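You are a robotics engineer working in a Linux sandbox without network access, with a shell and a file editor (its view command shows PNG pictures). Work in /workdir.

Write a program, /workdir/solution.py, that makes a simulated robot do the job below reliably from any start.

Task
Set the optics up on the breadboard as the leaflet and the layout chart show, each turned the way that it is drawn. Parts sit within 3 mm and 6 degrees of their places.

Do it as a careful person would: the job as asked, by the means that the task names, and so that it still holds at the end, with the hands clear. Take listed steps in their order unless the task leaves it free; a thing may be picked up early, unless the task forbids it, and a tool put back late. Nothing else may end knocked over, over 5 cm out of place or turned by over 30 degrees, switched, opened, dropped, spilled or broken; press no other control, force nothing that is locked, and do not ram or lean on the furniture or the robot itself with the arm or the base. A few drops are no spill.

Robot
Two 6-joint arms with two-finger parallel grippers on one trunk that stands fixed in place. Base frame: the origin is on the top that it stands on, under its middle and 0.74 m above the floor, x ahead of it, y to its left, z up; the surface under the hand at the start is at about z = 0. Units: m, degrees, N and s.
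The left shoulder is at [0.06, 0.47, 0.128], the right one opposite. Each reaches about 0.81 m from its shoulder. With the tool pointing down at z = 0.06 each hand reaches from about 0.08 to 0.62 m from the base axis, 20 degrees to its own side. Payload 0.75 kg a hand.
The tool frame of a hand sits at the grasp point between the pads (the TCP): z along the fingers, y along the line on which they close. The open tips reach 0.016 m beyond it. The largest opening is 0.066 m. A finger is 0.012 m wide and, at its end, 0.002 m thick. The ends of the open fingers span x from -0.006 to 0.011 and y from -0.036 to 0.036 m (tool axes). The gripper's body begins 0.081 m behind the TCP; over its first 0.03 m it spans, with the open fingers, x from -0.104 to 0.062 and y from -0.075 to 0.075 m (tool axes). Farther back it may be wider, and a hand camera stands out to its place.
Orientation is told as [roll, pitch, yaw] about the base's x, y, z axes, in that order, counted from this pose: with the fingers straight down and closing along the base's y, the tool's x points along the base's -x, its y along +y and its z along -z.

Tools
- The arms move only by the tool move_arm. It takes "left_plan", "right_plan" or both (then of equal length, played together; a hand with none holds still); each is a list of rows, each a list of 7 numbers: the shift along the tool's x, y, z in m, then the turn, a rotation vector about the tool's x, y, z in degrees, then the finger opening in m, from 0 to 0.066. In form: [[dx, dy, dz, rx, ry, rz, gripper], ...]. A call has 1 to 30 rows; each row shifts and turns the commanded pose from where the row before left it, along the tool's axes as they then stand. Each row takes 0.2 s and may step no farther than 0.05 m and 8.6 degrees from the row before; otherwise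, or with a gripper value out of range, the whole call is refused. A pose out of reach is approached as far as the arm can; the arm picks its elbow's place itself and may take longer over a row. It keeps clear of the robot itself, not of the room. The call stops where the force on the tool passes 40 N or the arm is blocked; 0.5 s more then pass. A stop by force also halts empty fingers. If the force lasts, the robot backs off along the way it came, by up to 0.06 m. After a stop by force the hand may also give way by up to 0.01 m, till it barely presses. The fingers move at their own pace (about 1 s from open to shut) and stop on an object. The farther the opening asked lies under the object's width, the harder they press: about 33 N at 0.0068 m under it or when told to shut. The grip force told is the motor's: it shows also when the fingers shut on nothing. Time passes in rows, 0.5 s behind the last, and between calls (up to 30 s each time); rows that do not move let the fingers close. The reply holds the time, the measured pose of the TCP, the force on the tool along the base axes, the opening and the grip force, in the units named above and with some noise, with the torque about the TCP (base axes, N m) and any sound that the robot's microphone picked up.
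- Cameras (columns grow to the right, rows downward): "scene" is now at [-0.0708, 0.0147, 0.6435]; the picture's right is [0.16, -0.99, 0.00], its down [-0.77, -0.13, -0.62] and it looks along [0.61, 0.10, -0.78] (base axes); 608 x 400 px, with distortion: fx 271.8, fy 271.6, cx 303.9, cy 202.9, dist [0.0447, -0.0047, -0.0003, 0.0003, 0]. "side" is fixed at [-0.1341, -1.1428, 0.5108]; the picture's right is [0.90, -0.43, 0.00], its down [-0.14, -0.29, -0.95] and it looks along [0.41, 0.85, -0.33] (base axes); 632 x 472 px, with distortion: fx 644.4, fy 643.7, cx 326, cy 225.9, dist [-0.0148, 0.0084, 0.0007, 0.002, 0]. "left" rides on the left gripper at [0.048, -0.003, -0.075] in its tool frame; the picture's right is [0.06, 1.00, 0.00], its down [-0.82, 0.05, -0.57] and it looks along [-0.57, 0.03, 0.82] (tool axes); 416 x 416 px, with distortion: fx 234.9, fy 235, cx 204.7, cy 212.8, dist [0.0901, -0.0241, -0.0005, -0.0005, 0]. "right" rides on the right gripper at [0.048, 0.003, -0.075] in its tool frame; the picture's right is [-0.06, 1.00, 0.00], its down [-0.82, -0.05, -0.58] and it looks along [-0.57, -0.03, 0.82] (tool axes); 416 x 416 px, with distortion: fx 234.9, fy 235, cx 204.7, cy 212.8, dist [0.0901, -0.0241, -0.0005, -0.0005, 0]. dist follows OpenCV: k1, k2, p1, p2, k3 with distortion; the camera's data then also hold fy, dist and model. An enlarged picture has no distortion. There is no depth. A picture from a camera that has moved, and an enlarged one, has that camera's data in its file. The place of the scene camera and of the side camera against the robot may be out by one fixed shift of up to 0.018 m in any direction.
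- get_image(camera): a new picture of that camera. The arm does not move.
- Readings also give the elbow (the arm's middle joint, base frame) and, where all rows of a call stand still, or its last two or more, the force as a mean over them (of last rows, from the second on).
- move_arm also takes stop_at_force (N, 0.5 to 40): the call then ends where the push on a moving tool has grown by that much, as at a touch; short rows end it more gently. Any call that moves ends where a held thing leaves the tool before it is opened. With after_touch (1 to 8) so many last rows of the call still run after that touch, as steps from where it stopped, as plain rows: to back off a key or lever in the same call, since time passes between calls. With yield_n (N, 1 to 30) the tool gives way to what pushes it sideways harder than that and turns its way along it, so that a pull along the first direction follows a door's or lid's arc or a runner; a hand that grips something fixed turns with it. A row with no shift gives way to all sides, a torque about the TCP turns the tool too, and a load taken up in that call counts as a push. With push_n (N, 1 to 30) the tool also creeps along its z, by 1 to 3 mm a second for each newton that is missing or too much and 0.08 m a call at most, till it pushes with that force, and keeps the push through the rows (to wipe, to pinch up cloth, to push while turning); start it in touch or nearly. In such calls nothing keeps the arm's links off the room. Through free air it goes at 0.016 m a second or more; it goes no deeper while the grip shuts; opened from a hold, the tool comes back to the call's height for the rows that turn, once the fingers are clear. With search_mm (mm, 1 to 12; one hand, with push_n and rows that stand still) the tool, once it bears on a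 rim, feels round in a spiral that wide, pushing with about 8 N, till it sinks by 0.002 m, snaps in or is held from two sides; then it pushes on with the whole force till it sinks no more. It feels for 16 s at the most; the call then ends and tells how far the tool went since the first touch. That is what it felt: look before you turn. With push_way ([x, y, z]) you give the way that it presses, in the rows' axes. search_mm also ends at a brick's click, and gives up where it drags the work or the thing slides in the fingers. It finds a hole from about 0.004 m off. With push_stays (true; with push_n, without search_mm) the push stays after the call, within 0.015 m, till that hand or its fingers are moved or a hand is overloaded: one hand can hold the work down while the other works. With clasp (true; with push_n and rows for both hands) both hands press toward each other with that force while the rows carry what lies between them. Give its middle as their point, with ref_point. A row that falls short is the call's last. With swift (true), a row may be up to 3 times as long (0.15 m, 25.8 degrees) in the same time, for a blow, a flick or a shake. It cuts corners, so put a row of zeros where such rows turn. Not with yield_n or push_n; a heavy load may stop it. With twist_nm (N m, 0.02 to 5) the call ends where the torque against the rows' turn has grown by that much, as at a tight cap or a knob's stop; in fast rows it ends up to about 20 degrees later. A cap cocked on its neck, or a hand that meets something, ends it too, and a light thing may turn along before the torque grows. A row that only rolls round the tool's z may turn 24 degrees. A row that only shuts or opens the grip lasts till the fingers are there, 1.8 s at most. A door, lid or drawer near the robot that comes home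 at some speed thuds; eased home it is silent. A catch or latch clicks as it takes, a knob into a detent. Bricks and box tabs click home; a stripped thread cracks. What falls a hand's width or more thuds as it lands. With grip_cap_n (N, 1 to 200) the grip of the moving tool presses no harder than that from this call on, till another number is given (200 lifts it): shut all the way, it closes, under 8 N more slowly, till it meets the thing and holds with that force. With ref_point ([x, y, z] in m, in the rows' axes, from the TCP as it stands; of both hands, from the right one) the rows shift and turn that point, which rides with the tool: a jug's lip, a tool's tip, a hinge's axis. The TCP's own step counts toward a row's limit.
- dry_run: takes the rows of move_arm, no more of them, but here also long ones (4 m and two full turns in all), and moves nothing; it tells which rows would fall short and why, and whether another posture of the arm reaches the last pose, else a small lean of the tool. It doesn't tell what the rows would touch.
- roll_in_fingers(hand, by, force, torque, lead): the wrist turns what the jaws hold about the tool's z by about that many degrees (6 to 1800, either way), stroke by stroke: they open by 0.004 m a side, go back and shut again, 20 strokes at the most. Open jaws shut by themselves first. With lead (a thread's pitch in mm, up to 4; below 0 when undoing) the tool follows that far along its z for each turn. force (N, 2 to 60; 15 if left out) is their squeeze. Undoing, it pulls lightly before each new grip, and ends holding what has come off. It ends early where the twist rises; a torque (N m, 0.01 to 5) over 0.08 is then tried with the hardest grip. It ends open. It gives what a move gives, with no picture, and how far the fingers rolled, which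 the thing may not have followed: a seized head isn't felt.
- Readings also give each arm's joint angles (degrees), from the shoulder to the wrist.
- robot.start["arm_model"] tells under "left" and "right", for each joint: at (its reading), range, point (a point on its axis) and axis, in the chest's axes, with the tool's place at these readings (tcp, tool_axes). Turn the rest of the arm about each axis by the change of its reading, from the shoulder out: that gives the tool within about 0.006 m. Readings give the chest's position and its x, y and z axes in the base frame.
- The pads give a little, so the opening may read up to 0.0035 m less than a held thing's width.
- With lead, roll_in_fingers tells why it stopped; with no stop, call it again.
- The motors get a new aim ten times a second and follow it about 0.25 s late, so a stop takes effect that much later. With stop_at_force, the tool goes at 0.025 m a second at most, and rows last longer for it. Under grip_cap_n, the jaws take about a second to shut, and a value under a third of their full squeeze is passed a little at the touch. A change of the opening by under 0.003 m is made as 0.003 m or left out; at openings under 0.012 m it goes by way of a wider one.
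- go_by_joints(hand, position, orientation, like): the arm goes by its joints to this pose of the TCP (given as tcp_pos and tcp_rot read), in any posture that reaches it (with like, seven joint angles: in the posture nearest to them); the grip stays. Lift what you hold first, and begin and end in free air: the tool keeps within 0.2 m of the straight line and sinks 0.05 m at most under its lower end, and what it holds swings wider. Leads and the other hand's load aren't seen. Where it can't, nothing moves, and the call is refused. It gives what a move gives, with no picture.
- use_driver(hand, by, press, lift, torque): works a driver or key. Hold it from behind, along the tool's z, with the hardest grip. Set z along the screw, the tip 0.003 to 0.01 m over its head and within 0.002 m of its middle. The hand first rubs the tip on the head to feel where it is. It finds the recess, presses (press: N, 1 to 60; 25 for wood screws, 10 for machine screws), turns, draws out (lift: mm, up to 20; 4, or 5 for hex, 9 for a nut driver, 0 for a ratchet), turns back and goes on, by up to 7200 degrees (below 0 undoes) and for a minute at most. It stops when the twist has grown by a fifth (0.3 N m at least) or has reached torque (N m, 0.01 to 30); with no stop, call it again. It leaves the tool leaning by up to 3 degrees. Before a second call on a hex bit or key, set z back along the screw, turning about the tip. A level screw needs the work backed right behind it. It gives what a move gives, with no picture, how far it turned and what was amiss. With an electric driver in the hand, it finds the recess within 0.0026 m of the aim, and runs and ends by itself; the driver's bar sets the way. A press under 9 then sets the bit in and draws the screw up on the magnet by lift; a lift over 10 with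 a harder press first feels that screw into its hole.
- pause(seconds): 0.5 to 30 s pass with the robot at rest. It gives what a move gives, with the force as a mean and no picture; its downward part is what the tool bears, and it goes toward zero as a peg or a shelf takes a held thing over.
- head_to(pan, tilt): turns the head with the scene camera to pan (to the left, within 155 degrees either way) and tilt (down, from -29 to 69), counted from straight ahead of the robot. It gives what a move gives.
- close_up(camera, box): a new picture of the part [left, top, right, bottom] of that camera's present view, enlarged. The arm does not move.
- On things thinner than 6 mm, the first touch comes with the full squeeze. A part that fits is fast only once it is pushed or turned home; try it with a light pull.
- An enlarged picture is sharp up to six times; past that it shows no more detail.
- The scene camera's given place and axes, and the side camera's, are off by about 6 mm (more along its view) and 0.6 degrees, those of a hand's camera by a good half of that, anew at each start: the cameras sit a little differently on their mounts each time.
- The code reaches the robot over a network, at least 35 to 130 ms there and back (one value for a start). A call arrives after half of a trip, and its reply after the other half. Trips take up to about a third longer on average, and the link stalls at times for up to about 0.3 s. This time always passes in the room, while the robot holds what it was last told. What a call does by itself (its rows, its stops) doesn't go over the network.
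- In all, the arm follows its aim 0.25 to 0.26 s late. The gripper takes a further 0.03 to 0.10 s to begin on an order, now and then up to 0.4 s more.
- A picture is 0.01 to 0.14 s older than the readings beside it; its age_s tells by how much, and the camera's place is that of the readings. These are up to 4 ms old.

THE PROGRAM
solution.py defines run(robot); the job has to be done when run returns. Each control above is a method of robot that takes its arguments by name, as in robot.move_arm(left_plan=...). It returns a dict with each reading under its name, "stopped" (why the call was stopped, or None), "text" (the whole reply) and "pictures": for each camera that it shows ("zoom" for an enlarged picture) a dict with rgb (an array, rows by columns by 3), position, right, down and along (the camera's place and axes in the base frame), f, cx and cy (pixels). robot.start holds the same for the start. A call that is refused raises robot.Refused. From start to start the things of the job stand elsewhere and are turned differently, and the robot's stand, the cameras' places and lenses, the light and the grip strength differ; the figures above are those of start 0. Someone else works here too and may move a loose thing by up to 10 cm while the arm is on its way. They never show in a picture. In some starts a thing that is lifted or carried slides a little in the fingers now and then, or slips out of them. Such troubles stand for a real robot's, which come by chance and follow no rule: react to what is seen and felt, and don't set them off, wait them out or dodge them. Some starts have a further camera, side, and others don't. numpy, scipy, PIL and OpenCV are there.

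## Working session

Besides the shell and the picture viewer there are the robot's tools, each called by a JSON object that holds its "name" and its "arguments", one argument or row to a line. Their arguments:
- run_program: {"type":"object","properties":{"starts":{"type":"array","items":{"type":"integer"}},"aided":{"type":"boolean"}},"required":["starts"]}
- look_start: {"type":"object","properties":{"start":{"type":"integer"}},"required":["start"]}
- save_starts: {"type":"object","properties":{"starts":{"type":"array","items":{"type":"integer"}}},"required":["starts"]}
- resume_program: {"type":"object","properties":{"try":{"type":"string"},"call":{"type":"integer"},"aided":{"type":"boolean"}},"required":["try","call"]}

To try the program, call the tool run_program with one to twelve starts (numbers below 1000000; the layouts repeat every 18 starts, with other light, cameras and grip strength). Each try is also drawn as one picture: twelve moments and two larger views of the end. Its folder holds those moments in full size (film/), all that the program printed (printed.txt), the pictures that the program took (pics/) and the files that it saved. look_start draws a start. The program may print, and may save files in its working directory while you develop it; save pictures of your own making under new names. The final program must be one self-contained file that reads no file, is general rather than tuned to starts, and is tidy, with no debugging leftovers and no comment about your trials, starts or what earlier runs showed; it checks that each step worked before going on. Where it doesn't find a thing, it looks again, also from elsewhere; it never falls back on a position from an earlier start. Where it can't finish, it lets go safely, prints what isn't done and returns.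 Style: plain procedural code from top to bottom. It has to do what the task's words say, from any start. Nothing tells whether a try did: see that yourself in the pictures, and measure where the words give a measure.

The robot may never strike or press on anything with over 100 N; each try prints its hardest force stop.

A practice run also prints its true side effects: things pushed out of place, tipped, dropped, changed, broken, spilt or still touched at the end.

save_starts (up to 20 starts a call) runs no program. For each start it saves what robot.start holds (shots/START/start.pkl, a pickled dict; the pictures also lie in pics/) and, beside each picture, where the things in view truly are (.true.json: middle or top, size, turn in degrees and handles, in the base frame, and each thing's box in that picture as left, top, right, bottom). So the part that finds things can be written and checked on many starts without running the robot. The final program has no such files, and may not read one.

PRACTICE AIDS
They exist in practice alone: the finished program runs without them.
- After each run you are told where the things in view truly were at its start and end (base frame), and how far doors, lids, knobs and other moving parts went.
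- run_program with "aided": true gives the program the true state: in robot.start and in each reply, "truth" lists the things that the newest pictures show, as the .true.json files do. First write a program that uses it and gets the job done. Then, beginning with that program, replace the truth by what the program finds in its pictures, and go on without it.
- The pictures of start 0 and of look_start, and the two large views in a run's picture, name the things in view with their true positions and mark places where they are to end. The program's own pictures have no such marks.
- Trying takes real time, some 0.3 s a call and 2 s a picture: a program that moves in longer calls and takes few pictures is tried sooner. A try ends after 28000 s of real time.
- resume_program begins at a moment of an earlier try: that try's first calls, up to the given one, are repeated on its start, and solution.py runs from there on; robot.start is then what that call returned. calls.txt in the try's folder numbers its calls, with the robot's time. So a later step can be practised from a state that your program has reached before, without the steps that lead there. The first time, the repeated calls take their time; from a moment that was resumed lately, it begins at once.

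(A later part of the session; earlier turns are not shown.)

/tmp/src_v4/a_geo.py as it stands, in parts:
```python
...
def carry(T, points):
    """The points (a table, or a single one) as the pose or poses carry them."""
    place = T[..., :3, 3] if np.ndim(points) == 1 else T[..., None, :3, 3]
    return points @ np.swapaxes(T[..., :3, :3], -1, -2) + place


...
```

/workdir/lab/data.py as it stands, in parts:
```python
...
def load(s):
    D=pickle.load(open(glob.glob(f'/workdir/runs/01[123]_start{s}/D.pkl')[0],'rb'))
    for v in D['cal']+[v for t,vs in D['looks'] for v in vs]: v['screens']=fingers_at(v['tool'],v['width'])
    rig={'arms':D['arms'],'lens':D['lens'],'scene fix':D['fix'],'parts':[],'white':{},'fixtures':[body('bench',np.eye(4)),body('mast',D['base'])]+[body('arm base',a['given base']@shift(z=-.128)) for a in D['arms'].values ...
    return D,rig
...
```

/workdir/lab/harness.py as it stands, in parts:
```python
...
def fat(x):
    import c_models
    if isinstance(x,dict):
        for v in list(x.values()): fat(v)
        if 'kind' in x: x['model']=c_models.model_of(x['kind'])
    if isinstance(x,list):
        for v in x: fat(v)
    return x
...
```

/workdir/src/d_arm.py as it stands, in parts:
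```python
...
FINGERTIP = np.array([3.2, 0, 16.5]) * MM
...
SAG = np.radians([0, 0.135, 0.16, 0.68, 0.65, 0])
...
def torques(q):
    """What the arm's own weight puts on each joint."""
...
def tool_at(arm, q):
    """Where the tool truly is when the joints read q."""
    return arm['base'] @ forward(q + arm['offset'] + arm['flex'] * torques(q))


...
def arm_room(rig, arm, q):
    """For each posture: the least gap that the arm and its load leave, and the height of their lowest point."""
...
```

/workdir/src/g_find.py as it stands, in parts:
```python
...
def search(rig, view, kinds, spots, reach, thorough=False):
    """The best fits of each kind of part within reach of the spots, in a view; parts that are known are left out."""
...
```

```bash
cd /workdir; cat src/h_survey.py; grep -n "" runs/033_start209/log.txt | sed -n '/MOVE filter/,$p' | head -120 | cut -c1-220
```

```text
from g_find import *


# ------------------------------------------------------------------------------- keeping track of the parts

def lost_kinds(rig):
    return [*dict.fromkeys(part['kind'] for part in rig['parts'] if part['T'] is None)]


def weigh(rig, thing, views):
    """Fits a part to several views at once, and scores it."""
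    known = known_things(rig)
    prior = near(thing['T'], 0.005, 0.7, 10, 0.003) if upright(thing['T']) else near(thing['T'], 0.006, 8, 10, 0.006)
    thing = judge_resting(rig, fit(thing, views, known, np.geomspace(9, 1.5, 6), prior), views, known)
    return dict(thing, score=thing['score'] - 200 * (not stands_free(thing, known)))


def beyond_doubt(fits, views):
    """Whether the best fit is good, and clearly better than every different one."""
    best = fits[0]
    rivals = [thing['score'] for thing in fits if length(middle_of(thing) - middle_of(best)) < 0.03
              and (thing['kind'] != best['kind'] or mismatch(best['kind'], thing['T'], best['T']) > 0.012)]
    seen_enough = len(views) > 1 or (upright(best['T']) and best['kind'] != 'beam dump')
    clear = best['share'] > 0.55 or best['score'] > 140
    return seen_enough and clear and best['score'] > max([70, *np.multiply(rivals, 1.15)])


def examine(rig, lead):
    """Takes a close look, from up to three sides, at what seems to be a part. A part found there becomes known."""
    point, views, fits = middle_of(lead), [], [lead]
    while len(views) < 3:
        view = look_at(rig, point, views)
        if view is None and any(earlier['camera'] == 'scene' for earlier in views):
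            break
        if view is None:
            park_both(rig)
            view = scene_view(rig, point, 0.075)
        views.append(view)
        puzzled = len(views) > 1 and not convincing(fits[0])
        kinds = lost_kinds(rig) if puzzled else [fits[0]['kind']]
        fits = fits[:5] + search(rig, view, kinds, point[None, :2], 0.024, puzzled)[:6]
        fits = by_score(weigh(rig, thing, views) for thing in fits)
        fits[0] = orient(rig, fits[0], views, known_things(rig)) if fits[0]['score'] > 0 else fits[0]
        if beyond_doubt(fits, views) or (len(views) > 1 and fits[0]['share'] < 0.25):
            break
        if fits[0]['share'] > 0.3:
            point = middle_of(fits[0])
    TRACE('exam', views[-1], fits[0], known_things(rig), np.r_[middle_of(fits[0]), np.radians([len(views), fits[0]['T'][2, 2], lead['score']])])
    if convincing(fits[0]):
        lost = [part for part in rig['parts'] if part['T'] is None and part['kind'] == fits[0]['kind']]
        regain(lost[0], fits[0]['T'])


def follow_leads(rig, leads, least):
    """Examines the best leads for each kind of part that is still missing."""
    tried = []
    for lead in leads:
        kind, point = lead['kind'], middle_of(lead)
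        same = [middle_of(other) for other in tried if other['kind'] == kind]
        fresh = all(length(point - other) > 0.025 for other in same + [*map(middle_of, known_parts(rig))])
        if kind in lost_kinds(rig) and fresh and lead['score'] > least and len(same) < (5 if kind == 'mirror' else 2):
            tried.append(lead)
            examine(rig, lead)


def table_map(rig):
    """The whole table as the scene camera shows it with the arms out of the way."""
    park_both(rig)
    return from_above(table_views(rig), (-0.45, -0.8), (0.5, 0.8), 1600)


def survey(rig, view):
    """Finds the parts whose places are not known: in the map of the table, and then by looking round with the hands."""
    spots = table_spots(rig)
    vivid = [kind for kind in lost_kinds(rig) if vivid_paints(kind)]
    follow_leads(rig, search(rig, view, vivid, spots, 0.032), 15)
    follow_leads(rig, search(rig, view, lost_kinds(rig), spots, 0.032), 25)
    for y, x in lattice((-0.1, 0.1, -0.32, 0.32, -0.52, 0.52), (0.1, -0.1)):
        wide = look_at(rig, np.array([x, y, 0.06]), radius=1.0) if lost_kinds(rig) else None
        if wide is not None:
            nearby = spots[length(spots - (x, y)) < 0.17]
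            follow_leads(rig, search(rig, wide, lost_kinds(rig), nearby, 0.032), 30)
    if lost_kinds(rig):
        follow_leads(rig, search(rig, view, lost_kinds(rig), spots, 0.032, True), 15)
    rig['unfound'] = lost_kinds(rig)


def most_central(views, part):
    return min(views, key=lambda view: length(project(view, middle_of(part)) - np.array(view['rgb'].shape[1::-1]) / 2))


def appearance(rig, part, view):
    """The colours of points on a part as the scene camera shows them; those out of sight are not numbers."""
    skin = part['model']['skin']
    ray = unit(carry(inverse(part['T']), eye_of(view)) - part['model']['centre'])
    points = carry(part['T'], skin['at'] + MM * ray)[skin['normal'] @ ray > 0.2]
    colours = np.sqrt(sample(cv2.blur(view['rgb'], (3, 3)), project(view, points)[None])[0] / rig['white']['scene'])
    colours[~in_sight(view, points, [part, *known_things(rig, part)])] = np.nan
    return colours


def looks_changed(rig, part, view):
    before, part['mark'] = part['mark'], appearance(rig, part, view)
    change = [] if before is None else length(part['mark'] - before)
    if np.isfinite(change).sum() > 15 and np.nanmean(change) > 0.05: TRACE('change', part['kind'], round(np.nanmean(change), 3))
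    return np.isfinite(change).sum() > 15 and np.nanmean(change) > 0.1


def looks_askew(rig, part, view):
    """Whether a part that was put in its place clearly shows outside it."""
    others = known_things(rig, part)
    seen = refine(rig, part, view, others)
    gain = seen['score'] - judge_resting(rig, part, [view], others)['score']
    TRACE('askew', part['kind'], gap(part['T'], seen['T']), round(seen['share'], 2), round(gain))
    return gain > 20 and not installed(seen)


def review(rig):
    """Checks that every part looks as it did before, and finds again those that don't."""
    park_both(rig)
    wide = [scene_view(rig, np.array([0, y, 0.03]), 0.3) for y in (-0.38, 0, 0.38)]
    close = [scene_view(rig, np.array([0, y, 0.07]), 0.135) for y in (-0.09, 0.09)]
    doubtful = [part for part in known_parts(rig) if looks_changed(rig, part, most_central(wide, part))
                or (installed(part) and looks_askew(rig, part, most_central(close, part)))]
    for part in doubtful:
        lose(part, part['T'])
        examine(rig, body(part['kind'], part['last'], score=0))
    if doubtful and lost_kinds(rig):
        raise Mishap(f'the {lost_kinds(rig)[0]} is not where it was')
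618:[987 1218s] MOVE filter right cost 4.4/1 w36 tilt 15>15 from [ 163.7 -204.4   -0.2] up1.00 to [-55.  125.   64.8] up1.00
619:[990 1220s] look filter share 0.73 score 175
620:[992 1221s] glide [ 1.1  0.8 -2.9  0.2  0.5  0.2]
621:[994 1222s] look filter share 0.73 score 165
622:[995 1222s] glide [ 2.   0.1 -4.8  0.4  0.2 -0.1]
623:[1001 1224s] settled [-0.3 -0.3  0.6  0.3 -0.3 -0.3]
624:[1002 1224s] shut -0.0011
625:[1006 1226s] grip filter share 0.69 score 163 [ 0.3  0.5  0.1 -0.1 -0.   0. ] [ 0.1  0.1 -0.   0.1 -0.1  0.1] -1
626:[1006 1226s] CARRY filter right cost 3.4/1 w35 tilt 15>15 from [ 164.3 -204.1   -0.3] up1.00 to [-55.  125.   64.8] up1.00
627:[1009 1230s] bench bench share 0.69 score 0 [-0.9  0.1 -0.7  0.   0.   0. ]
628:[1010 1230s] afar 0.61 [ 0.2 -0.1 -0.3]
629:[1010 1231s] grip filter share 0.67 score 146 [ 0.   0.  -0.1  0.  -0.   0. ] [ 0.   0.1 -0.   0.1 -0.1  0.2] -1
630:[1011 1231s] glide [-3.  -2.6  1.  -0.2 -0.1 -0.4]
631:[1013 1232s] bench bench share 0.68 score 0 [-0.6  0.4 -0.2  0.   0.   0. ]
632:[1014 1233s] afar 0.61 [ 0.1 -0.  -0.4]
633:[1014 1233s] grip filter share 0.65 score 141 [ 0.   0.2 -0.1  0.4  0.1  0.2] [0. 0. 0. 0. 0. 0.] 15
634:[1014 1233s] sink 8.6 4.1 [0.88, -0.57] 0
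635:[1015 1234s] sink 4.9 2.5 [0.05, -0.62] 0
636:[1016 1234s] sink 5.3 1.0 [-0.22, -0.11] 0
637:[1017 1234s] sink 4.8 1.5 [-0.25, 0.27] 0
638:[1018 1235s] sink 3.1 0.8 [-0.18, 0.08] 0
639:[1019 1235s] sink 3.1 1.0 [-0.17, 0.18] 0
640:[1020 1235s] sink 2.9 1.5 [-0.19, 0.34] 0
641:[1021 1236s] sink 3.0 1.6 [-0.2, 0.35] 0
642:[1022 1236s] sink 3.0 1.6 [-0.19, 0.35] 0
643:[1023 1237s] sink 2.9 1.6 [-0.18, 0.36] 0
644:[1024 1237s] sink 2.9 1.5 [-0.19, 0.32] 0
645:[1025 1237s] sink 2.7 1.2 [-0.14, 0.28] 0
646:[1026 1238s] sink 1.9 0.2 [-0.02, 0.04] 0
647:[1027 1238s] sink 1.7 0.1 [-0.02, -0.03] 4
648:[1028 1239s] sink -8.2 1.6 [0.28, -0.3] 7
649:[1034 1250s] look filter share 0.69 score 67
650:[1034 1250s] handsaw [-20.9  -1.5 -52.2  -3.1  -8.6  -0.5]
651:[1034 1250s] bench bench share 0.59 score 0 [-0.9  0.1  0.1  0.   0.   0. ]
652:[1037 1253s] placed [-21.2  -2.3 -52.2  -2.9  -8.3  -0.3]
653:[1037 1253s] SNAP
654:[1042 1255s] askew iris [ 0.1  0.1  0.  -0.   0.  -0.6] 0.62 15
655:[1042 1255s] askew half-wave plate [ 0.1 -0.2  0.   0.   0.  -0. ] 0.74 6
656:[1042 1255s] askew isolator [-0.   0.3  0.  -0.   0.   0.3] 0.7 1
657:[1042 1255s] askew fibre collimator [-0.1  0.3  0.  -0.   0.  -0.2] 0.57 14
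658:[1042 1255s] askew lens [ 0.  -0.2  0.2  0.  -0.   0.1] 0.78 2
659:[1042 1255s] askew photodiode [-0.3  0.  -0.1  0.1 -0.  -0.1] 0.67 -2
660:[1042 1255s] askew mirror [ 0.  -0.   0.1 -0.1 -0.1 -0.1] 0.71 23
661:[1042 1255s] change quarter-wave plate 0.052
662:[1042 1255s] askew quarter-wave plate [-0.  -0.7 -0.  -0.  -0.  -1.2] 0.61 22
663:[1042 1255s] askew mirror [ 0.1  0.1  0.1  0.  -0.  -0.1] 0.58 11
664:[1042 1256s] MOVE filter left cost 2.5/1 w36 tilt 7>15 from [-52.7 103.8  12.6] up0.99 to [-55.  125.   64.8] up1.00
665:[1045 1258s] look filter share 0.58 score 39
666:[1047 1258s] glide [ 2.  -0.7 -2.2  0.1 -0.1 -0.4]
667:[1049 1259s] look filter share 0.49 score 62
668:[1050 1260s] glide [ 0.2 -0.6  1.1  0.1  0.5  0.1]
669:[1050 1260s] settled [ 0.2 -0.6  1.1  0.1  0.5  0.1]
670:[1051 1260s] shut 0.0014
671:[1053 1261s] TEXT move_arm stopped in row 3 (left hand): the force on the tool passed its limit at 48 N (the readings are from after the stop); the commanded pose is now the measured one stopped in row 3 (left hand):
672:[1053 1261s] PRINT Setback: the left arm stopped in row 3 (left hand): the force on the tool passed its limit at 48 N (the readings are from after the stop); the commanded pose is now the measured one.
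673:[1054 1262s] CARRY filter left cost 2.1/1 w37 tilt 12>15 from [-52.7 101.4  16. ] up1.00 to [-55.  125.   64.8] up1.00
674:[1055 1262s] TEXT move_arm stopped in row 3 (left hand): the force on the tool passed its limit at 44 N (the readings are from after the stop); the commanded pose is now the measured one stopped in row 3 (left hand):
675:[1055 1262s] PRINT Setback: the left arm stopped in row 3 (left hand): the force on the tool passed its limit at 44 N (the readings are from after the stop); the commanded pose is now the measured one.
676:[1056 1263s] CARRY filter left cost 4.1/2 w37 tilt 12>15 from [-52.7 101.4  16. ] up1.00 to [-220.   60.    0.] up1.00
677:[1057 1264s] TEXT move_arm stopped in row 3 (left hand): the force on the tool passed its limit at 47 N (the readings are from after the stop); the commanded pose is now the measured one stopped in row 3 (left hand):
678:[1057 1264s] PRINT Setback: the left arm stopped in row 3 (left hand): the force on the tool passed its limit at 47 N (the readings are from after the stop); the commanded pose is now the measured one.
679:[1058 1265s] CARRY filter left cost 4.1/2 w38 tilt 12>15 from [-52.7 101.4  16. ] up1.00 to [-220.   60.    0.] up1.00
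680:[1059 1266s] TEXT move_arm stopped in row 5 (left hand): the force on the tool passed its limit at 54 N (the readings are from after the stop); the commanded pose is now the measured one stopped in row 5 (left hand):
681:[1059 1266s] PRINT Setback: the left arm stopped in row 5 (left hand): the force on the tool passed its limit at 54 N (the readings are from after the stop); the commanded pose is now the measured one.
682:[1061 1269s] TEXT move_arm stopped in row 3 (left hand): the force on the tool passed its limit at 40 N (the readings are from after the stop); the commanded pose is now the measured one stopped in row 3 (left hand):
683:[1061 1269s] PRINT Setback: the left arm stopped in row 3 (left hand): the force on the tool passed its limit at 40 N (the readings are from after the stop); the commanded pose is now the measured one.
684:[1063 1271s] TEXT move_arm stopped in row 3 (left hand): the force on the tool passed its limit at 40 N (the readings are from after the stop); the commanded pose is now the measured one stopped in row 3 (left hand):
685:[1063 1271s] PRINT Setback: the left arm stopped in row 3 (left hand): the force on the tool passed its limit at 40 N (the readings are from after the stop); the commanded pose is now the measured one.
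686:[1065 1274s] TEXT move_arm stopped in row 3 (left hand): the force on the tool passed its limit at 40 N (the readings are from after the stop); the commanded pose is now the measured one stopped in row 3 (left hand):
687:[1065 1274s] PRINT Setback: the left arm stopped in row 3 (left hand): the force on the tool passed its limit at 40 N (the readings are from after the stop); the commanded pose is now the measured one.
688:[1067 1276s] TEXT move_arm stopped in row 3 (left hand): the force on the tool passed its limit at 46 N (the readings are from after the stop); the commanded pose is now the measured one stopped in row 3 (left hand):
689:[1067 1276s] PRINT Setback: the left arm stopped in row 3 (left hand): the force on the tool passed its limit at 46 N (the readings are from after the stop); the commanded pose is now the measured one.
690:[1069 1278s] TEXT move_arm stopped in row 3 (left hand): the force on the tool passed its limit at 40 N (the readings are from after the stop); the commanded pose is now the measured one stopped in row 3 (left hand):
691:[1069 1278s] PRINT Setback: the left arm stopped in row 3 (left hand): the force on the tool passed its limit at 40 N (the readings are from after the stop); the commanded pose is now the measured one.
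692:[1071 1281s] TEXT move_arm stopped in row 3 (left hand): the force on the tool passed its limit at 44 N (the readings are from after the stop); the commanded pose is now the measured one stopped in row 3 (left hand):
693:[1071 1281s] PRINT Setback: the left arm stopped in row 3 (left hand): the force on the tool passed its limit at 44 N (the readings are from after the stop); the commanded pose is now the measured one.
694:[1073 1283s] TEXT move_arm stopped in row 3 (left hand): the force on the tool passed its limit at 40 N (the readings are from after the stop); the commanded pose is now the measured one stopped in row 3 (left hand):
695:[1073 1283s] PRINT Setback: the left arm stopped in row 3 (left hand): the force on the tool passed its limit at 40 N (the readings are from after the stop); the commanded pose is now the measured one.
696:[1075 1285s] TEXT move_arm stopped in row 3 (left hand): the force on the tool passed its limit at 49 N (the readings are from after the stop); the commanded pose is now the measured one stopped in row 3 (left hand):
697:[1075 1285s] PRINT Setback: the left arm stopped in row 3 (left hand): the force on the tool passed its limit at 49 N (the readings are from after the stop); the commanded pose is now the measured one.
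698:[1077 1287s] TEXT move_arm stopped in row 3 (left hand): the force on the tool passed its limit at 46 N (the readings are from after the stop); the commanded pose is now the measured one stopped in row 3 (left hand):
699:[1077 1287s] PRINT Setback: the left arm stopped in row 3 (left hand): the force on the tool passed its limit at 46 N (the readings are from after the stop); the commanded pose is now the measured one.
700:[1079 1290s] TEXT move_arm stopped in row 3 (left hand): the force on the tool passed its limit at 45 N (the readings are from after the stop); the commanded pose is now the measured one stopped in row 3 (left hand):
701:[1079 1290s] PRINT Setback: the left arm stopped in row 3 (left hand): the force on the tool passed its limit at 45 N (the readings are from after the stop); the commanded pose is now the measured one.
702:[1081 1291s] TEXT move_arm stopped in row 3 (left hand): the force on the tool passed its limit at 52 N (the readings are from after the stop); the commanded pose is now the measured one stopped in row 3 (left hand):
703:[1081 1291s] PRINT Setback: the left arm stopped in row 3 (left hand): the force on the tool passed its limit at 52 N (the readings are from after the stop); the commanded pose is now the measured one.
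704:[1083 1294s] TEXT move_arm stopped in row 3 (left hand): the force on the tool passed its limit at 48 N (the readings are from after the stop); the commanded pose is now the measured one stopped in row 3 (left hand):
705:[1083 1294s] PRINT Setback: the left arm stopped in row 3 (left hand): the force on the tool passed its limit at 48 N (the readings are from after the stop); the commanded pose is now the measured one.
706:[1085 1296s] TEXT move_arm stopped in row 3 (left hand): the force on the tool passed its limit at 52 N (the readings are from after the stop); the commanded pose is now the measured one stopped in row 3 (left hand):
707:[1085 1296s] PRINT Setback: the left arm stopped in row 3 (left hand): the force on the tool passed its limit at 52 N (the readings are from after the stop); the commanded pose is now the measured one.
708:[1087 1298s] TEXT move_arm stopped in row 3 (left hand): the force on the tool passed its limit at 53 N (the readings are from after the stop); the commanded pose is now the measured one stopped in row 3 (left hand):
709:[1087 1298s] PRINT Setback: the left arm stopped in row 3 (left hand): the force on the tool passed its limit at 53 N (the readings are from after the stop); the commanded pose is now the measured one.
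710:[1089 1300s] TEXT move_arm stopped in row 3 (left hand): the force on the tool passed its limit at 48 N (the readings are from after the stop); the commanded pose is now the measured one stopped in row 3 (left hand):
711:[1089 1300s] PRINT Setback: the left arm stopped in row 3 (left hand): the force on the tool passed its limit at 48 N (the readings are from after the stop); the commanded pose is now the measured one.
712:[1091 1302s] TEXT move_arm stopped in row 3 (left hand): the force on the tool passed its limit at 50 N (the readings are from after the stop); the commanded pose is now the measured one stopped in row 3 (left hand):
713:[1091 1302s] PRINT Setback: the left arm stopped in row 3 (left hand): the force on the tool passed its limit at 50 N (the readings are from after the stop); the commanded pose is now the measured one.
714:[1093 1305s] TEXT move_arm stopped in row 5 (left hand): the arm was blocked (hand on something outside); the commanded pose is now the measured one stopped in row 5 (left hand): the arm was blocked (hand on somethin
715:[1093 1305s] PRINT Setback: the left arm stopped in row 5 (left hand): the arm was blocked (hand on something outside); the commanded pose is now the measured one.
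716:[1095 1307s] TEXT move_arm stopped in row 4 (left hand): the force on the tool passed its limit at 50 N (the readings are from after the stop); the commanded pose is now the measured one stopped in row 4 (left hand):
717:[1095 1307s] PRINT Setback: the left arm stopped in row 4 (left hand): the force on the tool passed its limit at 50 N (the readings are from after the stop); the commanded pose is now the measured one.
718:[1097 1309s] TEXT move_arm stopped in row 3 (left hand): the force on the tool passed its limit at 47 N (the readings are from after the stop); the commanded pose is now the measured one stopped in row 3 (left hand):
719:[1097 1309s] PRINT Setback: the left arm stopped in row 3 (left hand): the force on the tool passed its limit at 47 N (the readings are from after the stop); the commanded pose is now the measured one.
720:[1099 1311s] TEXT move_arm stopped in row 4 (left hand): the arm was blocked (hand on something outside); the commanded pose is now the measured one stopped in row 4 (left hand): the arm was blocked (hand on somethin
721:[1099 1311s] PRINT Setback: the left arm stopped in row 4 (left hand): the arm was blocked (hand on something outside); the commanded pose is now the measured one.
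722:[1101 1313s] TEXT move_arm stopped in row 3 (left hand): the force on the tool passed its limit at 46 N (the readings are from after the stop); the commanded pose is now the measured one stopped in row 3 (left hand):
723:[1101 1313s] PRINT Setback: the left arm stopped in row 3 (left hand): the force on the tool passed its limit at 46 N (the readings are from after the stop); the commanded pose is now the measured one.
724:[1103 1316s] TEXT move_arm stopped in row 4 (left hand): the force on the tool passed its limit at 41 N (the readings are from after the stop); the commanded pose is now the measured one stopped in row 4 (left hand):
725:[1103 1316s] PRINT Setback: the left arm stopped in row 4 (left hand): the force on the tool passed its limit at 41 N (the readings are from after the stop); the commanded pose is now the measured one.
726:[1105 1318s] TEXT move_arm stopped in row 4 (left hand): the force on the tool passed its limit at 43 N (the readings are from after the stop); the commanded pose is now the measured one stopped in row 4 (left hand):
727:[1105 1318s] PRINT Setback: the left arm stopped in row 4 (left hand): the force on the tool passed its limit at 43 N (the readings are from after the stop); the commanded pose is now the measured one.
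728:[1107 1320s] TEXT move_arm stopped in row 3 (left hand): the force on the tool passed its limit at 46 N (the readings are from after the stop); the commanded pose is now the measured one stopped in row 3 (left hand):
729:[1107 1320s] PRINT Setback: the left arm stopped in row 3 (left hand): the force on the tool passed its limit at 46 N (the readings are from after the stop); the commanded pose is now the measured one.
730:[1109 1322s] TEXT move_arm stopped in row 5 (left hand): the arm was blocked (hand on something outside); the commanded pose is now the measured one stopped in row 5 (left hand): the arm was blocked (hand on somethin
731:[1109 1322s] PRINT Setback: the left arm stopped in row 5 (left hand): the arm was blocked (hand on something outside); the commanded pose is now the measured one.
732:[1111 1324s] TEXT move_arm stopped in row 3 (left hand): the force on the tool passed its limit at 48 N (the readings are from after the stop); the commanded pose is now the measured one stopped in row 3 (left hand):
733:[1111 1324s] PRINT Setback: the left arm stopped in row 3 (left hand): the force on the tool passed its limit at 48 N (the readings are from after the stop); the commanded pose is now the measured one.
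734:[1113 1325s] TEXT move_arm stopped in row 3 (left hand): the force on the tool passed its limit at 46 N (the readings are from after the stop); the commanded pose is now the measured one stopped in row 3 (left hand):
735:[1113 1325s] PRINT Setback: the left arm stopped in row 3 (left hand): the force on the tool passed its limit at 46 N (the readings are from after the stop); the commanded pose is now the measured one.
736:[1115 1327s] TEXT move_arm stopped in row 3 (left hand): the force on the tool passed its limit at 46 N (the readings are from after the stop); the commanded pose is now the measured one stopped in row 3 (left hand):
737:[1115 1327s] PRINT Setback: the left arm stopped in row 3 (left hand): the force on the tool passed its limit at 46 N (the readings are from after the stop); the commanded pose is now the measured one.
```

```bash
cd /workdir; cat lab/harness.py; cat lab/wrapper.py; cat lab/t1.py; cat lab/m.py; ls runs/033_start209 | head -30
```

```text
"""dev only: logging proxy, traces, snapshots"""
import sys,time,pickle,os,builtins,traceback,json; sys.path.insert(0,'/workdir/src')
import numpy as np, cv2
np.set_printoptions(linewidth=200,suppress=True,precision=1)
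S=dict(calls=0,t=0,n=0,t0=time.time(),log=None,rig=None)
def log(*a):
    if S['log'] is None: S['log']=open('log.txt','w')
    print(f"[{S['calls']} {time.time()-S['t0']:.0f}s]",*a,file=S['log'],flush=True)
def mm(g): return np.r_[g[:3]*1e3,np.degrees(g[3:])]
class Proxy:
    def __init__(s,r): s.r=r;s.start=r.start;s.Refused=r.Refused
    def __getattr__(s,name):
        f=getattr(s.r,name)
        def call(**k):
            S['calls']+=1
            try: out=f(**k)
            except s.r.Refused as e:
                S['calls']-=1;log('REFUSED',name,e);raise
            S['last']=out
            odd=[l for l in out['text'].split('\n') if not l.startswith(('time_s','left_','right_','chest','head pan')) and l.strip() and 'joints allow' not in l and not l.startswith('stops so far')]
            if name not in('get_image','close_up','dry_run') and (out['stopped'] or odd):
                key=' '.join(odd)[:300]
                if out['stopped'] or key!=S.get('odd'): log('TEXT',name,out['stopped'],key)
                S['odd']=key
            return out
        return call
def slim(x):
    if isinstance(x,dict): return {k:slim(v) for k,v in x.items() if k not in('model','slopes','robot')}
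    if isinstance(x,list): return [slim(v) for v in x]
    return x
def fat(x):
    import c_models
    if isinstance(x,dict):
        for v in list(x.values()): fat(v)
        if 'kind' in x: x['model']=c_models.model_of(x['kind'])
    if isinstance(x,list):
        for v in x: fat(v)
    return x
def SNAP(rig):
    pickle.dump(slim(rig),open(f"snap{S['calls']}.pkl",'wb'));log('SNAP')
def TRACE(what,*a):
    import e_vision as V
    if what in('look','grip','bench','exam'):
        views,thing,others=a[:3];S['n']+=1;views=views if isinstance(views,list) else [views];imgs=[]
        for view in views:
            img=view['rgb'].copy();k=V.visible_edges(thing,view,list(others))
            for u,v in np.round(V.project(view,V.carry(thing['T'],thing['model']['edges']['at'][k]))).astype(int): img[v:v+1,u:u+1]=(0,255,0)
            imgs.append(img)
        h=max(i.shape[0] for i in imgs);img=np.hstack([np.pad(i,((0,h-i.shape[0]),(0,0),(0,0))) for i in imgs])
        os.makedirs('dbg',exist_ok=True);name=f"dbg/{S['calls']:04d}_{what}"
        cv2.imwrite(name+'.jpg',img[...,::-1],[cv2.IMWRITE_JPEG_QUALITY,92])
        pack=lambda view:{**{k:v for k,v in view.items() if k not in('rgb','bench','covered')},'png':cv2.imencode('.png',view['rgb'])[1],'screens':[dict(kind=o['kind'],T=o['T']) for o in view['screens']]}
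        pickle.dump(slim(dict(views=[pack(v) for v in views],thing={k:v for k,v in thing.items() if k!='views'},others=[dict(kind=o['kind'],T=o['T']) for o in others],extra=list(a[3:]))),open(name+'.pkl','wb'))
        log(what,thing['kind'],f"share {thing['share']:.2f} score {thing.get('score',0):.0f}",*[mm(x) if np.ndim(x) else x for x in a[3:]])
    elif what=='trouble':
        if type(a[0]).__name__ not in('Mishap','Refused'): log('PRINT BUG',traceback.format_exc())
    elif what=='afar':
        view,mouth,screens,part=a;hid=[s for s in screens if s['kind']!='bench']+[part]
        about=np.eye(6);about[:3,3:]=np.cross(np.eye(3),mouth).T
        st=about.T@np.diag(4/np.r_[.002,.002,.001,np.radians([.2]*3)]**2)@about
        b=V.fit(V.body('bench',np.eye(4)),[view],hid,np.geomspace(5,1.5,6),(np.eye(4),st));log('afar',f"{b['share']:.2f}",(V.carry(b['T'],mouth)-mouth)*1e3)
    elif what in('move','carry'):
        m=a[0];p=m['part'];t=lambda T:round(np.degrees(np.arccos(np.clip(-(T@m['grasp'])[2,2],-1,1))))
        log(what.upper(),p['kind'],m['arm']['hand'],f"cost {m['cost']:.1f}/{m['moves']} w{m['width']*1e3:.0f} tilt {t(p['T'])}>{t(m['T'])} from",p['T'][:3,3]*1e3,f"up{p['T'][2,2]:.2f} to",m['T'][:3,3]*1e3,f"up{m['T'][2,2]:.2f}")
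    else: log(what,*[mm(x) if isinstance(x,np.ndarray) and x.shape==(6,) else x for x in a])
builtins.TRACE,builtins.SNAP=TRACE,SNAP
def tee():
    p=builtins.print
    def pr(*a,**k):
        if 'file' not in k: log('PRINT',*a)
        p(*a,**k)
    builtins.print=pr

def restore(robot,path):
    rig=fat(pickle.load(open(path,'rb')));rig['robot']=Proxy(robot);S['calls']=int(path.split('snap')[-1][:-4]);return rig

def RAW(arm,before,aims,pace):
    with open('raw.pkl','ab') as f: pickle.dump((S['calls'],arm['hand'],before,np.array(aims),arm['q'],pace,arm['held']['kind'] if arm['held'] else None),f)
    if time.time()-S['t0']>S.get('limit',9000): raise SystemError('watchdog')
builtins.RAW=RAW
import sys; sys.path.insert(0,'/workdir/lab')
from harness import *
from j_act import *
def run(robot):
    tee();rig=new_rig(Proxy(robot))
    try: work(rig)
    except SystemError: print('WATCHDOG')
    log('END',round(time.time()-S['t0']))
import sys,pickle,time
from harness import *
import harness
harness.log=lambda *a:None
from j_act import *
import i_plan
rig=fat(pickle.load(open(sys.argv[1],'rb')))
lim=float(sys.argv[3]) if len(sys.argv)>3 else 0
def ag(rig,arm,tools,o):
    g=guard_room(joints_for(arm,tools),o).min();print('   agree?',arm['hand'],round(g*1e3,1));return g>lim
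i_plan.robot_agrees=ag
part=[p for p in rig['parts'] if p['kind'].startswith(sys.argv[2])][0]
goal=[g for g in open_goals(rig) if g['kind']==part['kind']][0]
print(part['T'].round(3)*1e3)
tools,widths,gc=grasps_of(part['kind'])
c=reach_costs(rig,part['T'][None],tools)[0]+gc/2
print('finite',np.isfinite(c).sum(1));bl=crowding(rig,part,part['T'],tools,widths,c);print('finite',np.isfinite(c).sum(1))
for side,arm in enumerate(rig['arms'].values()):
  for j in np.argsort(c[side])[:25]:
    if np.isfinite(c[side,j]):
        t=part['T']@tools[j];q=joints_for(arm,t)
        print(arm['hand'],j,f'{c[side,j]:.1f} w{widths[j]*1e3:.0f}',carry(tools[j],FINGERTIP)*1e3,tools[j][:3,2].round(2)*100,'tilt',np.degrees(np.arccos(-t[2,2])).round(),'guard',(guard_room(q,widths[j]+.008)*1e3).round(),bl.get(j,{}).get('kind'))
m=plan(rig,part,goal);print(m['cost'],m.get('moves'),m['blocker'] and m['blocker']['kind'])
import sys,glob,cv2,numpy as np
# m.py run cols size names...
run,cols,size=sys.argv[1],int(sys.argv[2]),int(sys.argv[3]);imgs=[]
d=sorted(glob.glob(f'/workdir/runs/{run}*'),key=len)[0]
for n in sys.argv[4:]:
    for f in sorted(glob.glob(f'{d}/dbg/{n.zfill(4) if n.isdigit() else n}*.jpg')):
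        J=cv2.imread(f);h,w=J.shape[:2]
        for part in ([J] if w<1.6*h else [J[:,:h],J[:400,h+104:h+504]]):
            i=cv2.resize(part,(size,size),interpolation=cv2.INTER_AREA);cv2.putText(i,f.split('/')[-1][:-4],(3,12),0,.45,(0,255,255),1);imgs.append(i)
imgs+=[0*imgs[0]]*(-len(imgs)%cols)
cv2.imwrite('/tmp/m.png',np.vstack([np.hstack(imgs[i:i+cols]) for i in range(0,len(imgs),cols)]))
calls.txt
dbg
film
film.png
log.txt
pics
printed.txt
raw.pkl
snap1037.pkl
snap151.pkl
snap195.pkl
snap236.pkl
snap298.pkl
snap329.pkl
snap352.pkl
snap422.pkl
snap463.pkl
snap508.pkl
snap574.pkl
snap614.pkl
snap655.pkl
snap701.pkl
snap709.pkl
snap753.pkl
snap795.pkl
snap823.pkl
snap899.pkl
snap939.pkl
snap982.pkl
solution.py
```

```bash
cd /workdir/lab; ls ../runs/033_start209/dbg | grep "^10[0-4]"; python m.py 033_start209 4 380 1010_grip 1013_bench 1014_grip 1034_look; sed -n '1008,1036p' ../runs/033_start209/calls.txt | cut -c1-260
```

```text
1006_grip.jpg
1006_grip.pkl
1009_bench.jpg
1009_bench.pkl
1010_grip.jpg
1010_grip.pkl
1013_bench.jpg
1013_bench.pkl
1014_grip.jpg
1014_grip.pkl
1034_bench.jpg
1034_bench.pkl
1034_look.jpg
1034_look.pkl
1045_look.jpg
1045_look.pkl
1049_look.jpg
1049_look.pkl
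1008 1404.2 s pause
1009 1404.3 s close_up
1010 1404.5 s close_up
1011 1406.2 s move_arm
1012 1407.4 s pause
1013 1407.5 s close_up
1014 1407.7 s close_up
1015 1409.1 s move_arm
1016 1410.2 s move_arm
1017 1411.2 s move_arm
1018 1412.3 s move_arm
1019 1413.3 s move_arm
1020 1414.3 s move_arm
1021 1415.3 s move_arm
1022 1416.4 s move_arm
1023 1417.4 s move_arm
1024 1418.4 s move_arm
1025 1419.5 s move_arm
1026 1420.5 s move_arm
1027 1421.5 s move_arm
1028 1422.5 s move_arm
1029 1423.4 s move_arm
1030 1424.6 s move_arm
1031 1426.7 s move_arm
1032 1427.7 s move_arm
1033 1428.8 s pause
1034 1428.9 s close_up
1035 1441.9 s move_arm
1036 1442.7 s go_by_joints
```

View /tmp/m.png

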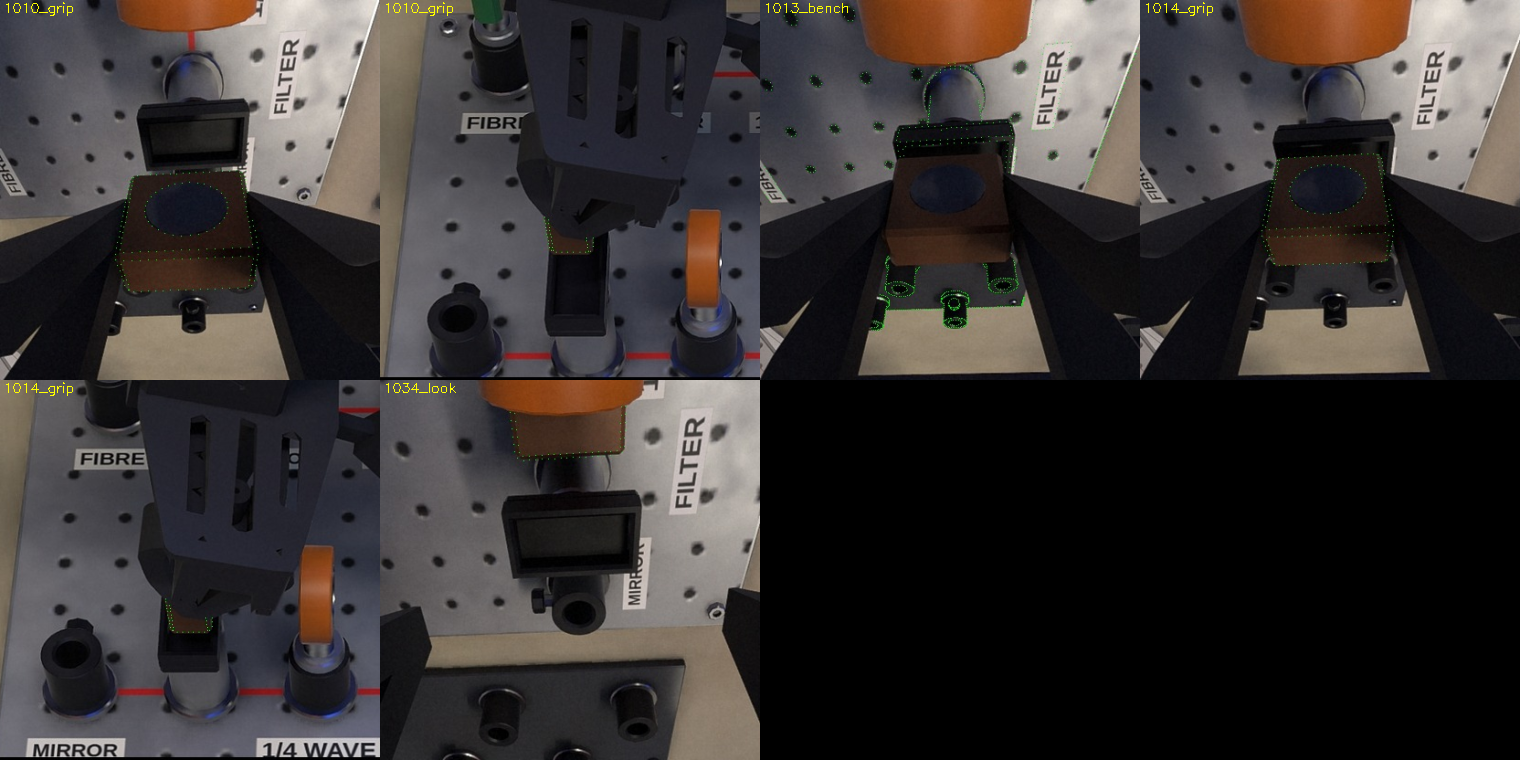

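```bash
cd /workdir/lab; cat > s9.py <<'E'
import sys,glob,re,numpy as np
n=0
for d in sorted(glob.glob('/workdir/runs/0[23]*')):
    try: L=open(d+'/log.txt').read().split('\n')
    except: continue
    if int(d.split('/')[-1][:3])<24: continue
    kind=None;last=[]
    for i,l in enumerate(L):
        m=re.search(r'CARRY (.*) (left|right) cost',l)
        if m: kind=m[1];last=[];to=l.split(' to ')[-1]
        if ' sink ' in l: last.append(float(l.split('sink ')[1].split()[0]))
        if 'handsaw' in l:
            n+=1
            v=np.array(l.split('[')[-1].strip(']').split(),float)
            if np.linalg.norm(v[:3])>5 or np.abs(v[3:]).max()>8: print(d.split('/')[-1],l.split(']')[0],kind,to,v,last[-4:])
        if 'is not where it was' in l and any(' sink ' in x or ' down ' in x for x in L[i-4:i]): print(d.split('/')[-1],l,last[-4:],to)
print(n)
E
python s9.py | cut -c1-220
```

```text
026_start6 [254 307s mirror [-198.7   32.6    5.3] up0.32 [ 3.5  4.  -3.3  2.5 -0.9  0.6] [8.9, 1.4]
026_start6 [898 834s mirror [-55. 175.  20.] up1.00 [-19.6 -20.5   4.8 -66.6 -49.6 -53.1] [0.6, 0.1, 0.3, -3.7]
033_start12 [515 605s photodiode [-199.8   96.8   12.8] up0.00 [ -2.1  -1.2   2.   -1.8  -1.1 177.8] [9.4, 1.9, -0.7]
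033_start209 [1034 1250s filter [-55.  125.   64.8] up1.00 [-20.9  -1.5 -52.2  -3.1  -8.6  -0.5] [2.7, 1.9, 1.7, -8.2]
511
```

```bash
cd /workdir/lab; cat > /tmp/r.py <<'E'
import pickle,numpy as np,sys
sys.path.insert(0,'/workdir/lab')
from harness import *
from j_act import *
rig=fat(pickle.load(open('/workdir/runs/033_start209/snap982.pkl','rb')));arm=rig['arms']['right']
f=open('/workdir/runs/033_start209/raw.pkl','rb')
np.set_printoptions(precision=2)
while True:
    try: c,h,before,aims,q,pace,held=pickle.load(f)
    except EOFError: break
    if 1010<c<1033:
        T=tool_at(arm,q);room=arm_room(dict(rig),dict(arm,width=.036),q[None])[0]
        print(c,h,'aim-q',np.degrees(aims[-1]-q+SAG*torques(q)),'tip',carry(T,FINGERTIP)*1e3,'room',room*1e3)
E
python /tmp/r.py; sed -n 1,60p /workdir/src/e_vision.py
```

```text
1011 right aim-q [ 0.44  1.32 -0.89  0.15  0.64 -0.24] tip [-52.94 120.2   91.7 ] room [20.42]
1015 right aim-q [ 0.33  0.69 -0.58  0.23  0.1  -0.33] tip [-55.62 121.78  87.05] room [16.]
1016 right aim-q [ 0.24  0.7  -0.61  0.21  0.22 -0.19] tip [-55.64 123.89  87.47] room [16.32]
1017 right aim-q [ 0.23  0.86 -0.41  0.07  0.34 -0.21] tip [-55.09 125.13  87.01] room [15.81]
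1018 right aim-q [ 0.2   0.99 -0.28  0.05  0.23 -0.16] tip [-55.22 124.34  85.32] room [14.15]
1019 right aim-q [ 0.21  1.19 -0.04 -0.09  0.17 -0.06] tip [-55.02 124.64  85.32] room [14.15]
1020 right aim-q [ 0.16  1.24  0.45 -0.08  0.03 -0.06] tip [-54.82 125.22  85.09] room [13.9]
1021 right aim-q [ 0.14  1.44  0.73 -0.16  0.03 -0.1 ] tip [-54.83 125.31  85.17] room [13.99]
1022 right aim-q [ 0.11  1.82  0.64 -0.2   0.36 -0.14] tip [-54.81 125.3   85.17] room [13.96]
1023 right aim-q [ 0.08  2.19  0.55 -0.26  0.7  -0.08] tip [-54.79 125.3   85.07] room [13.82]
1024 right aim-q [ 0.09  2.22  0.48 -0.4   0.97  0.03] tip [-54.89 125.2   85.07] room [13.82]
1025 right aim-q [ 0.09  2.49  0.59 -0.49  1.06  0.02] tip [-54.8  124.98  84.94] room [13.71]
1026 right aim-q [ 0.11  2.61  0.89 -0.52  0.74  0.12] tip [-54.85 123.99  84.15] room [12.98]
1027 right aim-q [ 0.09  2.91  0.92 -0.47  0.65  0.09] tip [-54.96 123.77  83.92] room [12.77]
1028 right aim-q [ 0.13  2.15  1.29 -0.27  0.03  0.05] tip [-54.81 121.64  74.02] room [3.31]
1029 right aim-q [-0.01  0.04  0.   -0.01 -0.49 -0.02] tip [-55.8  120.15  74.13] room [3.38]
1030 right aim-q [-0.01  0.04 -0.16 -0.09  0.3   0.02] tip [-54.89 122.28  73.76] room [3.04]
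1031 right aim-q [-0.39 -1.62  0.93 -0.08 -0.73  0.21] tip [-56.55 111.2  123.56] room [36.64]
1032 right aim-q [-0.37 -1.53  1.11 -0.13 -0.69  0.22] tip [-56.11 111.78 125.63] room [38.48]
from d_arm import *


# --------------------------------------------------------------------------------------------------- views

def view_of(picture):
    axes = Rotation.from_matrix(np.stack([picture['right'], picture['down'], picture['along']], 1)).as_matrix()
    return dict(rgb=picture['rgb'], T=pose(axes, picture['position']), k=picture.get('dist', (0, 0))[:2],
                f=np.array([picture['f'], picture.get('fy', picture['f'])]),
                c=np.array([picture['cx'], picture['cy']]), screens=[])


def eye_of(view):
    return view['T'][:3, 3]


def pixels(view, points):
    """Where points in the camera's frame show in the picture."""
    xy = points[..., :2] / np.maximum(points[..., 2:], 0.001)
    if view['k'][0]:
        r2 = np.minimum((xy * xy).sum(-1, keepdims=True), 2.5)
        xy = xy * (1 + view['k'][0] * r2 + view['k'][1] * r2 * r2)
    return xy * view['f'] + view['c']


def project(view, points):
    return pixels(view, carry(inverse(view['T']), points))


def inside(view, uv, margin=2):
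    rows, columns = view['rgb'].shape[:2]
    return ((uv > margin) & (uv < (columns - 1 - margin, rows - 1 - margin))).all(-1)


def sample(image, uv):
    uv = uv.astype('f4')
    return cv2.remap(image, uv[..., 0], uv[..., 1], cv2.INTER_LINEAR, borderMode=cv2.BORDER_REPLICATE)


def pixels_per_metre(view, point):
    return view['f'][0] / max(0.01, carry(inverse(view['T']), point)[2])


def take_picture(rig, camera, window=None):
    robot = rig['robot']
    reply = robot.get_image(camera=camera) if window is None else robot.close_up(camera=camera, box=window)
    return dict(view_of(next(iter(reply['pictures'].values()))), camera=camera)


def window_round(lens, point, radius):
    """The part of a camera's picture that shows a ball of this radius round the point."""
    rows, columns = lens['rgb'].shape[:2]
    half = np.clip(radius * pixels_per_metre(lens, point), rows / 12, rows / 2) * np.array([columns / rows, 1])
    middle = np.clip(project(lens, point), half, (columns, rows) - half)
    return [*(middle - half).tolist(), *(middle + half).tolist()]


def scene_view(rig, point=None, radius=0.0):
    """A picture from the scene camera, enlarged round the point if one is given."""
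    view = take_picture(rig, 'scene', None if point is None else window_round(rig['lens'], point, radius))
```

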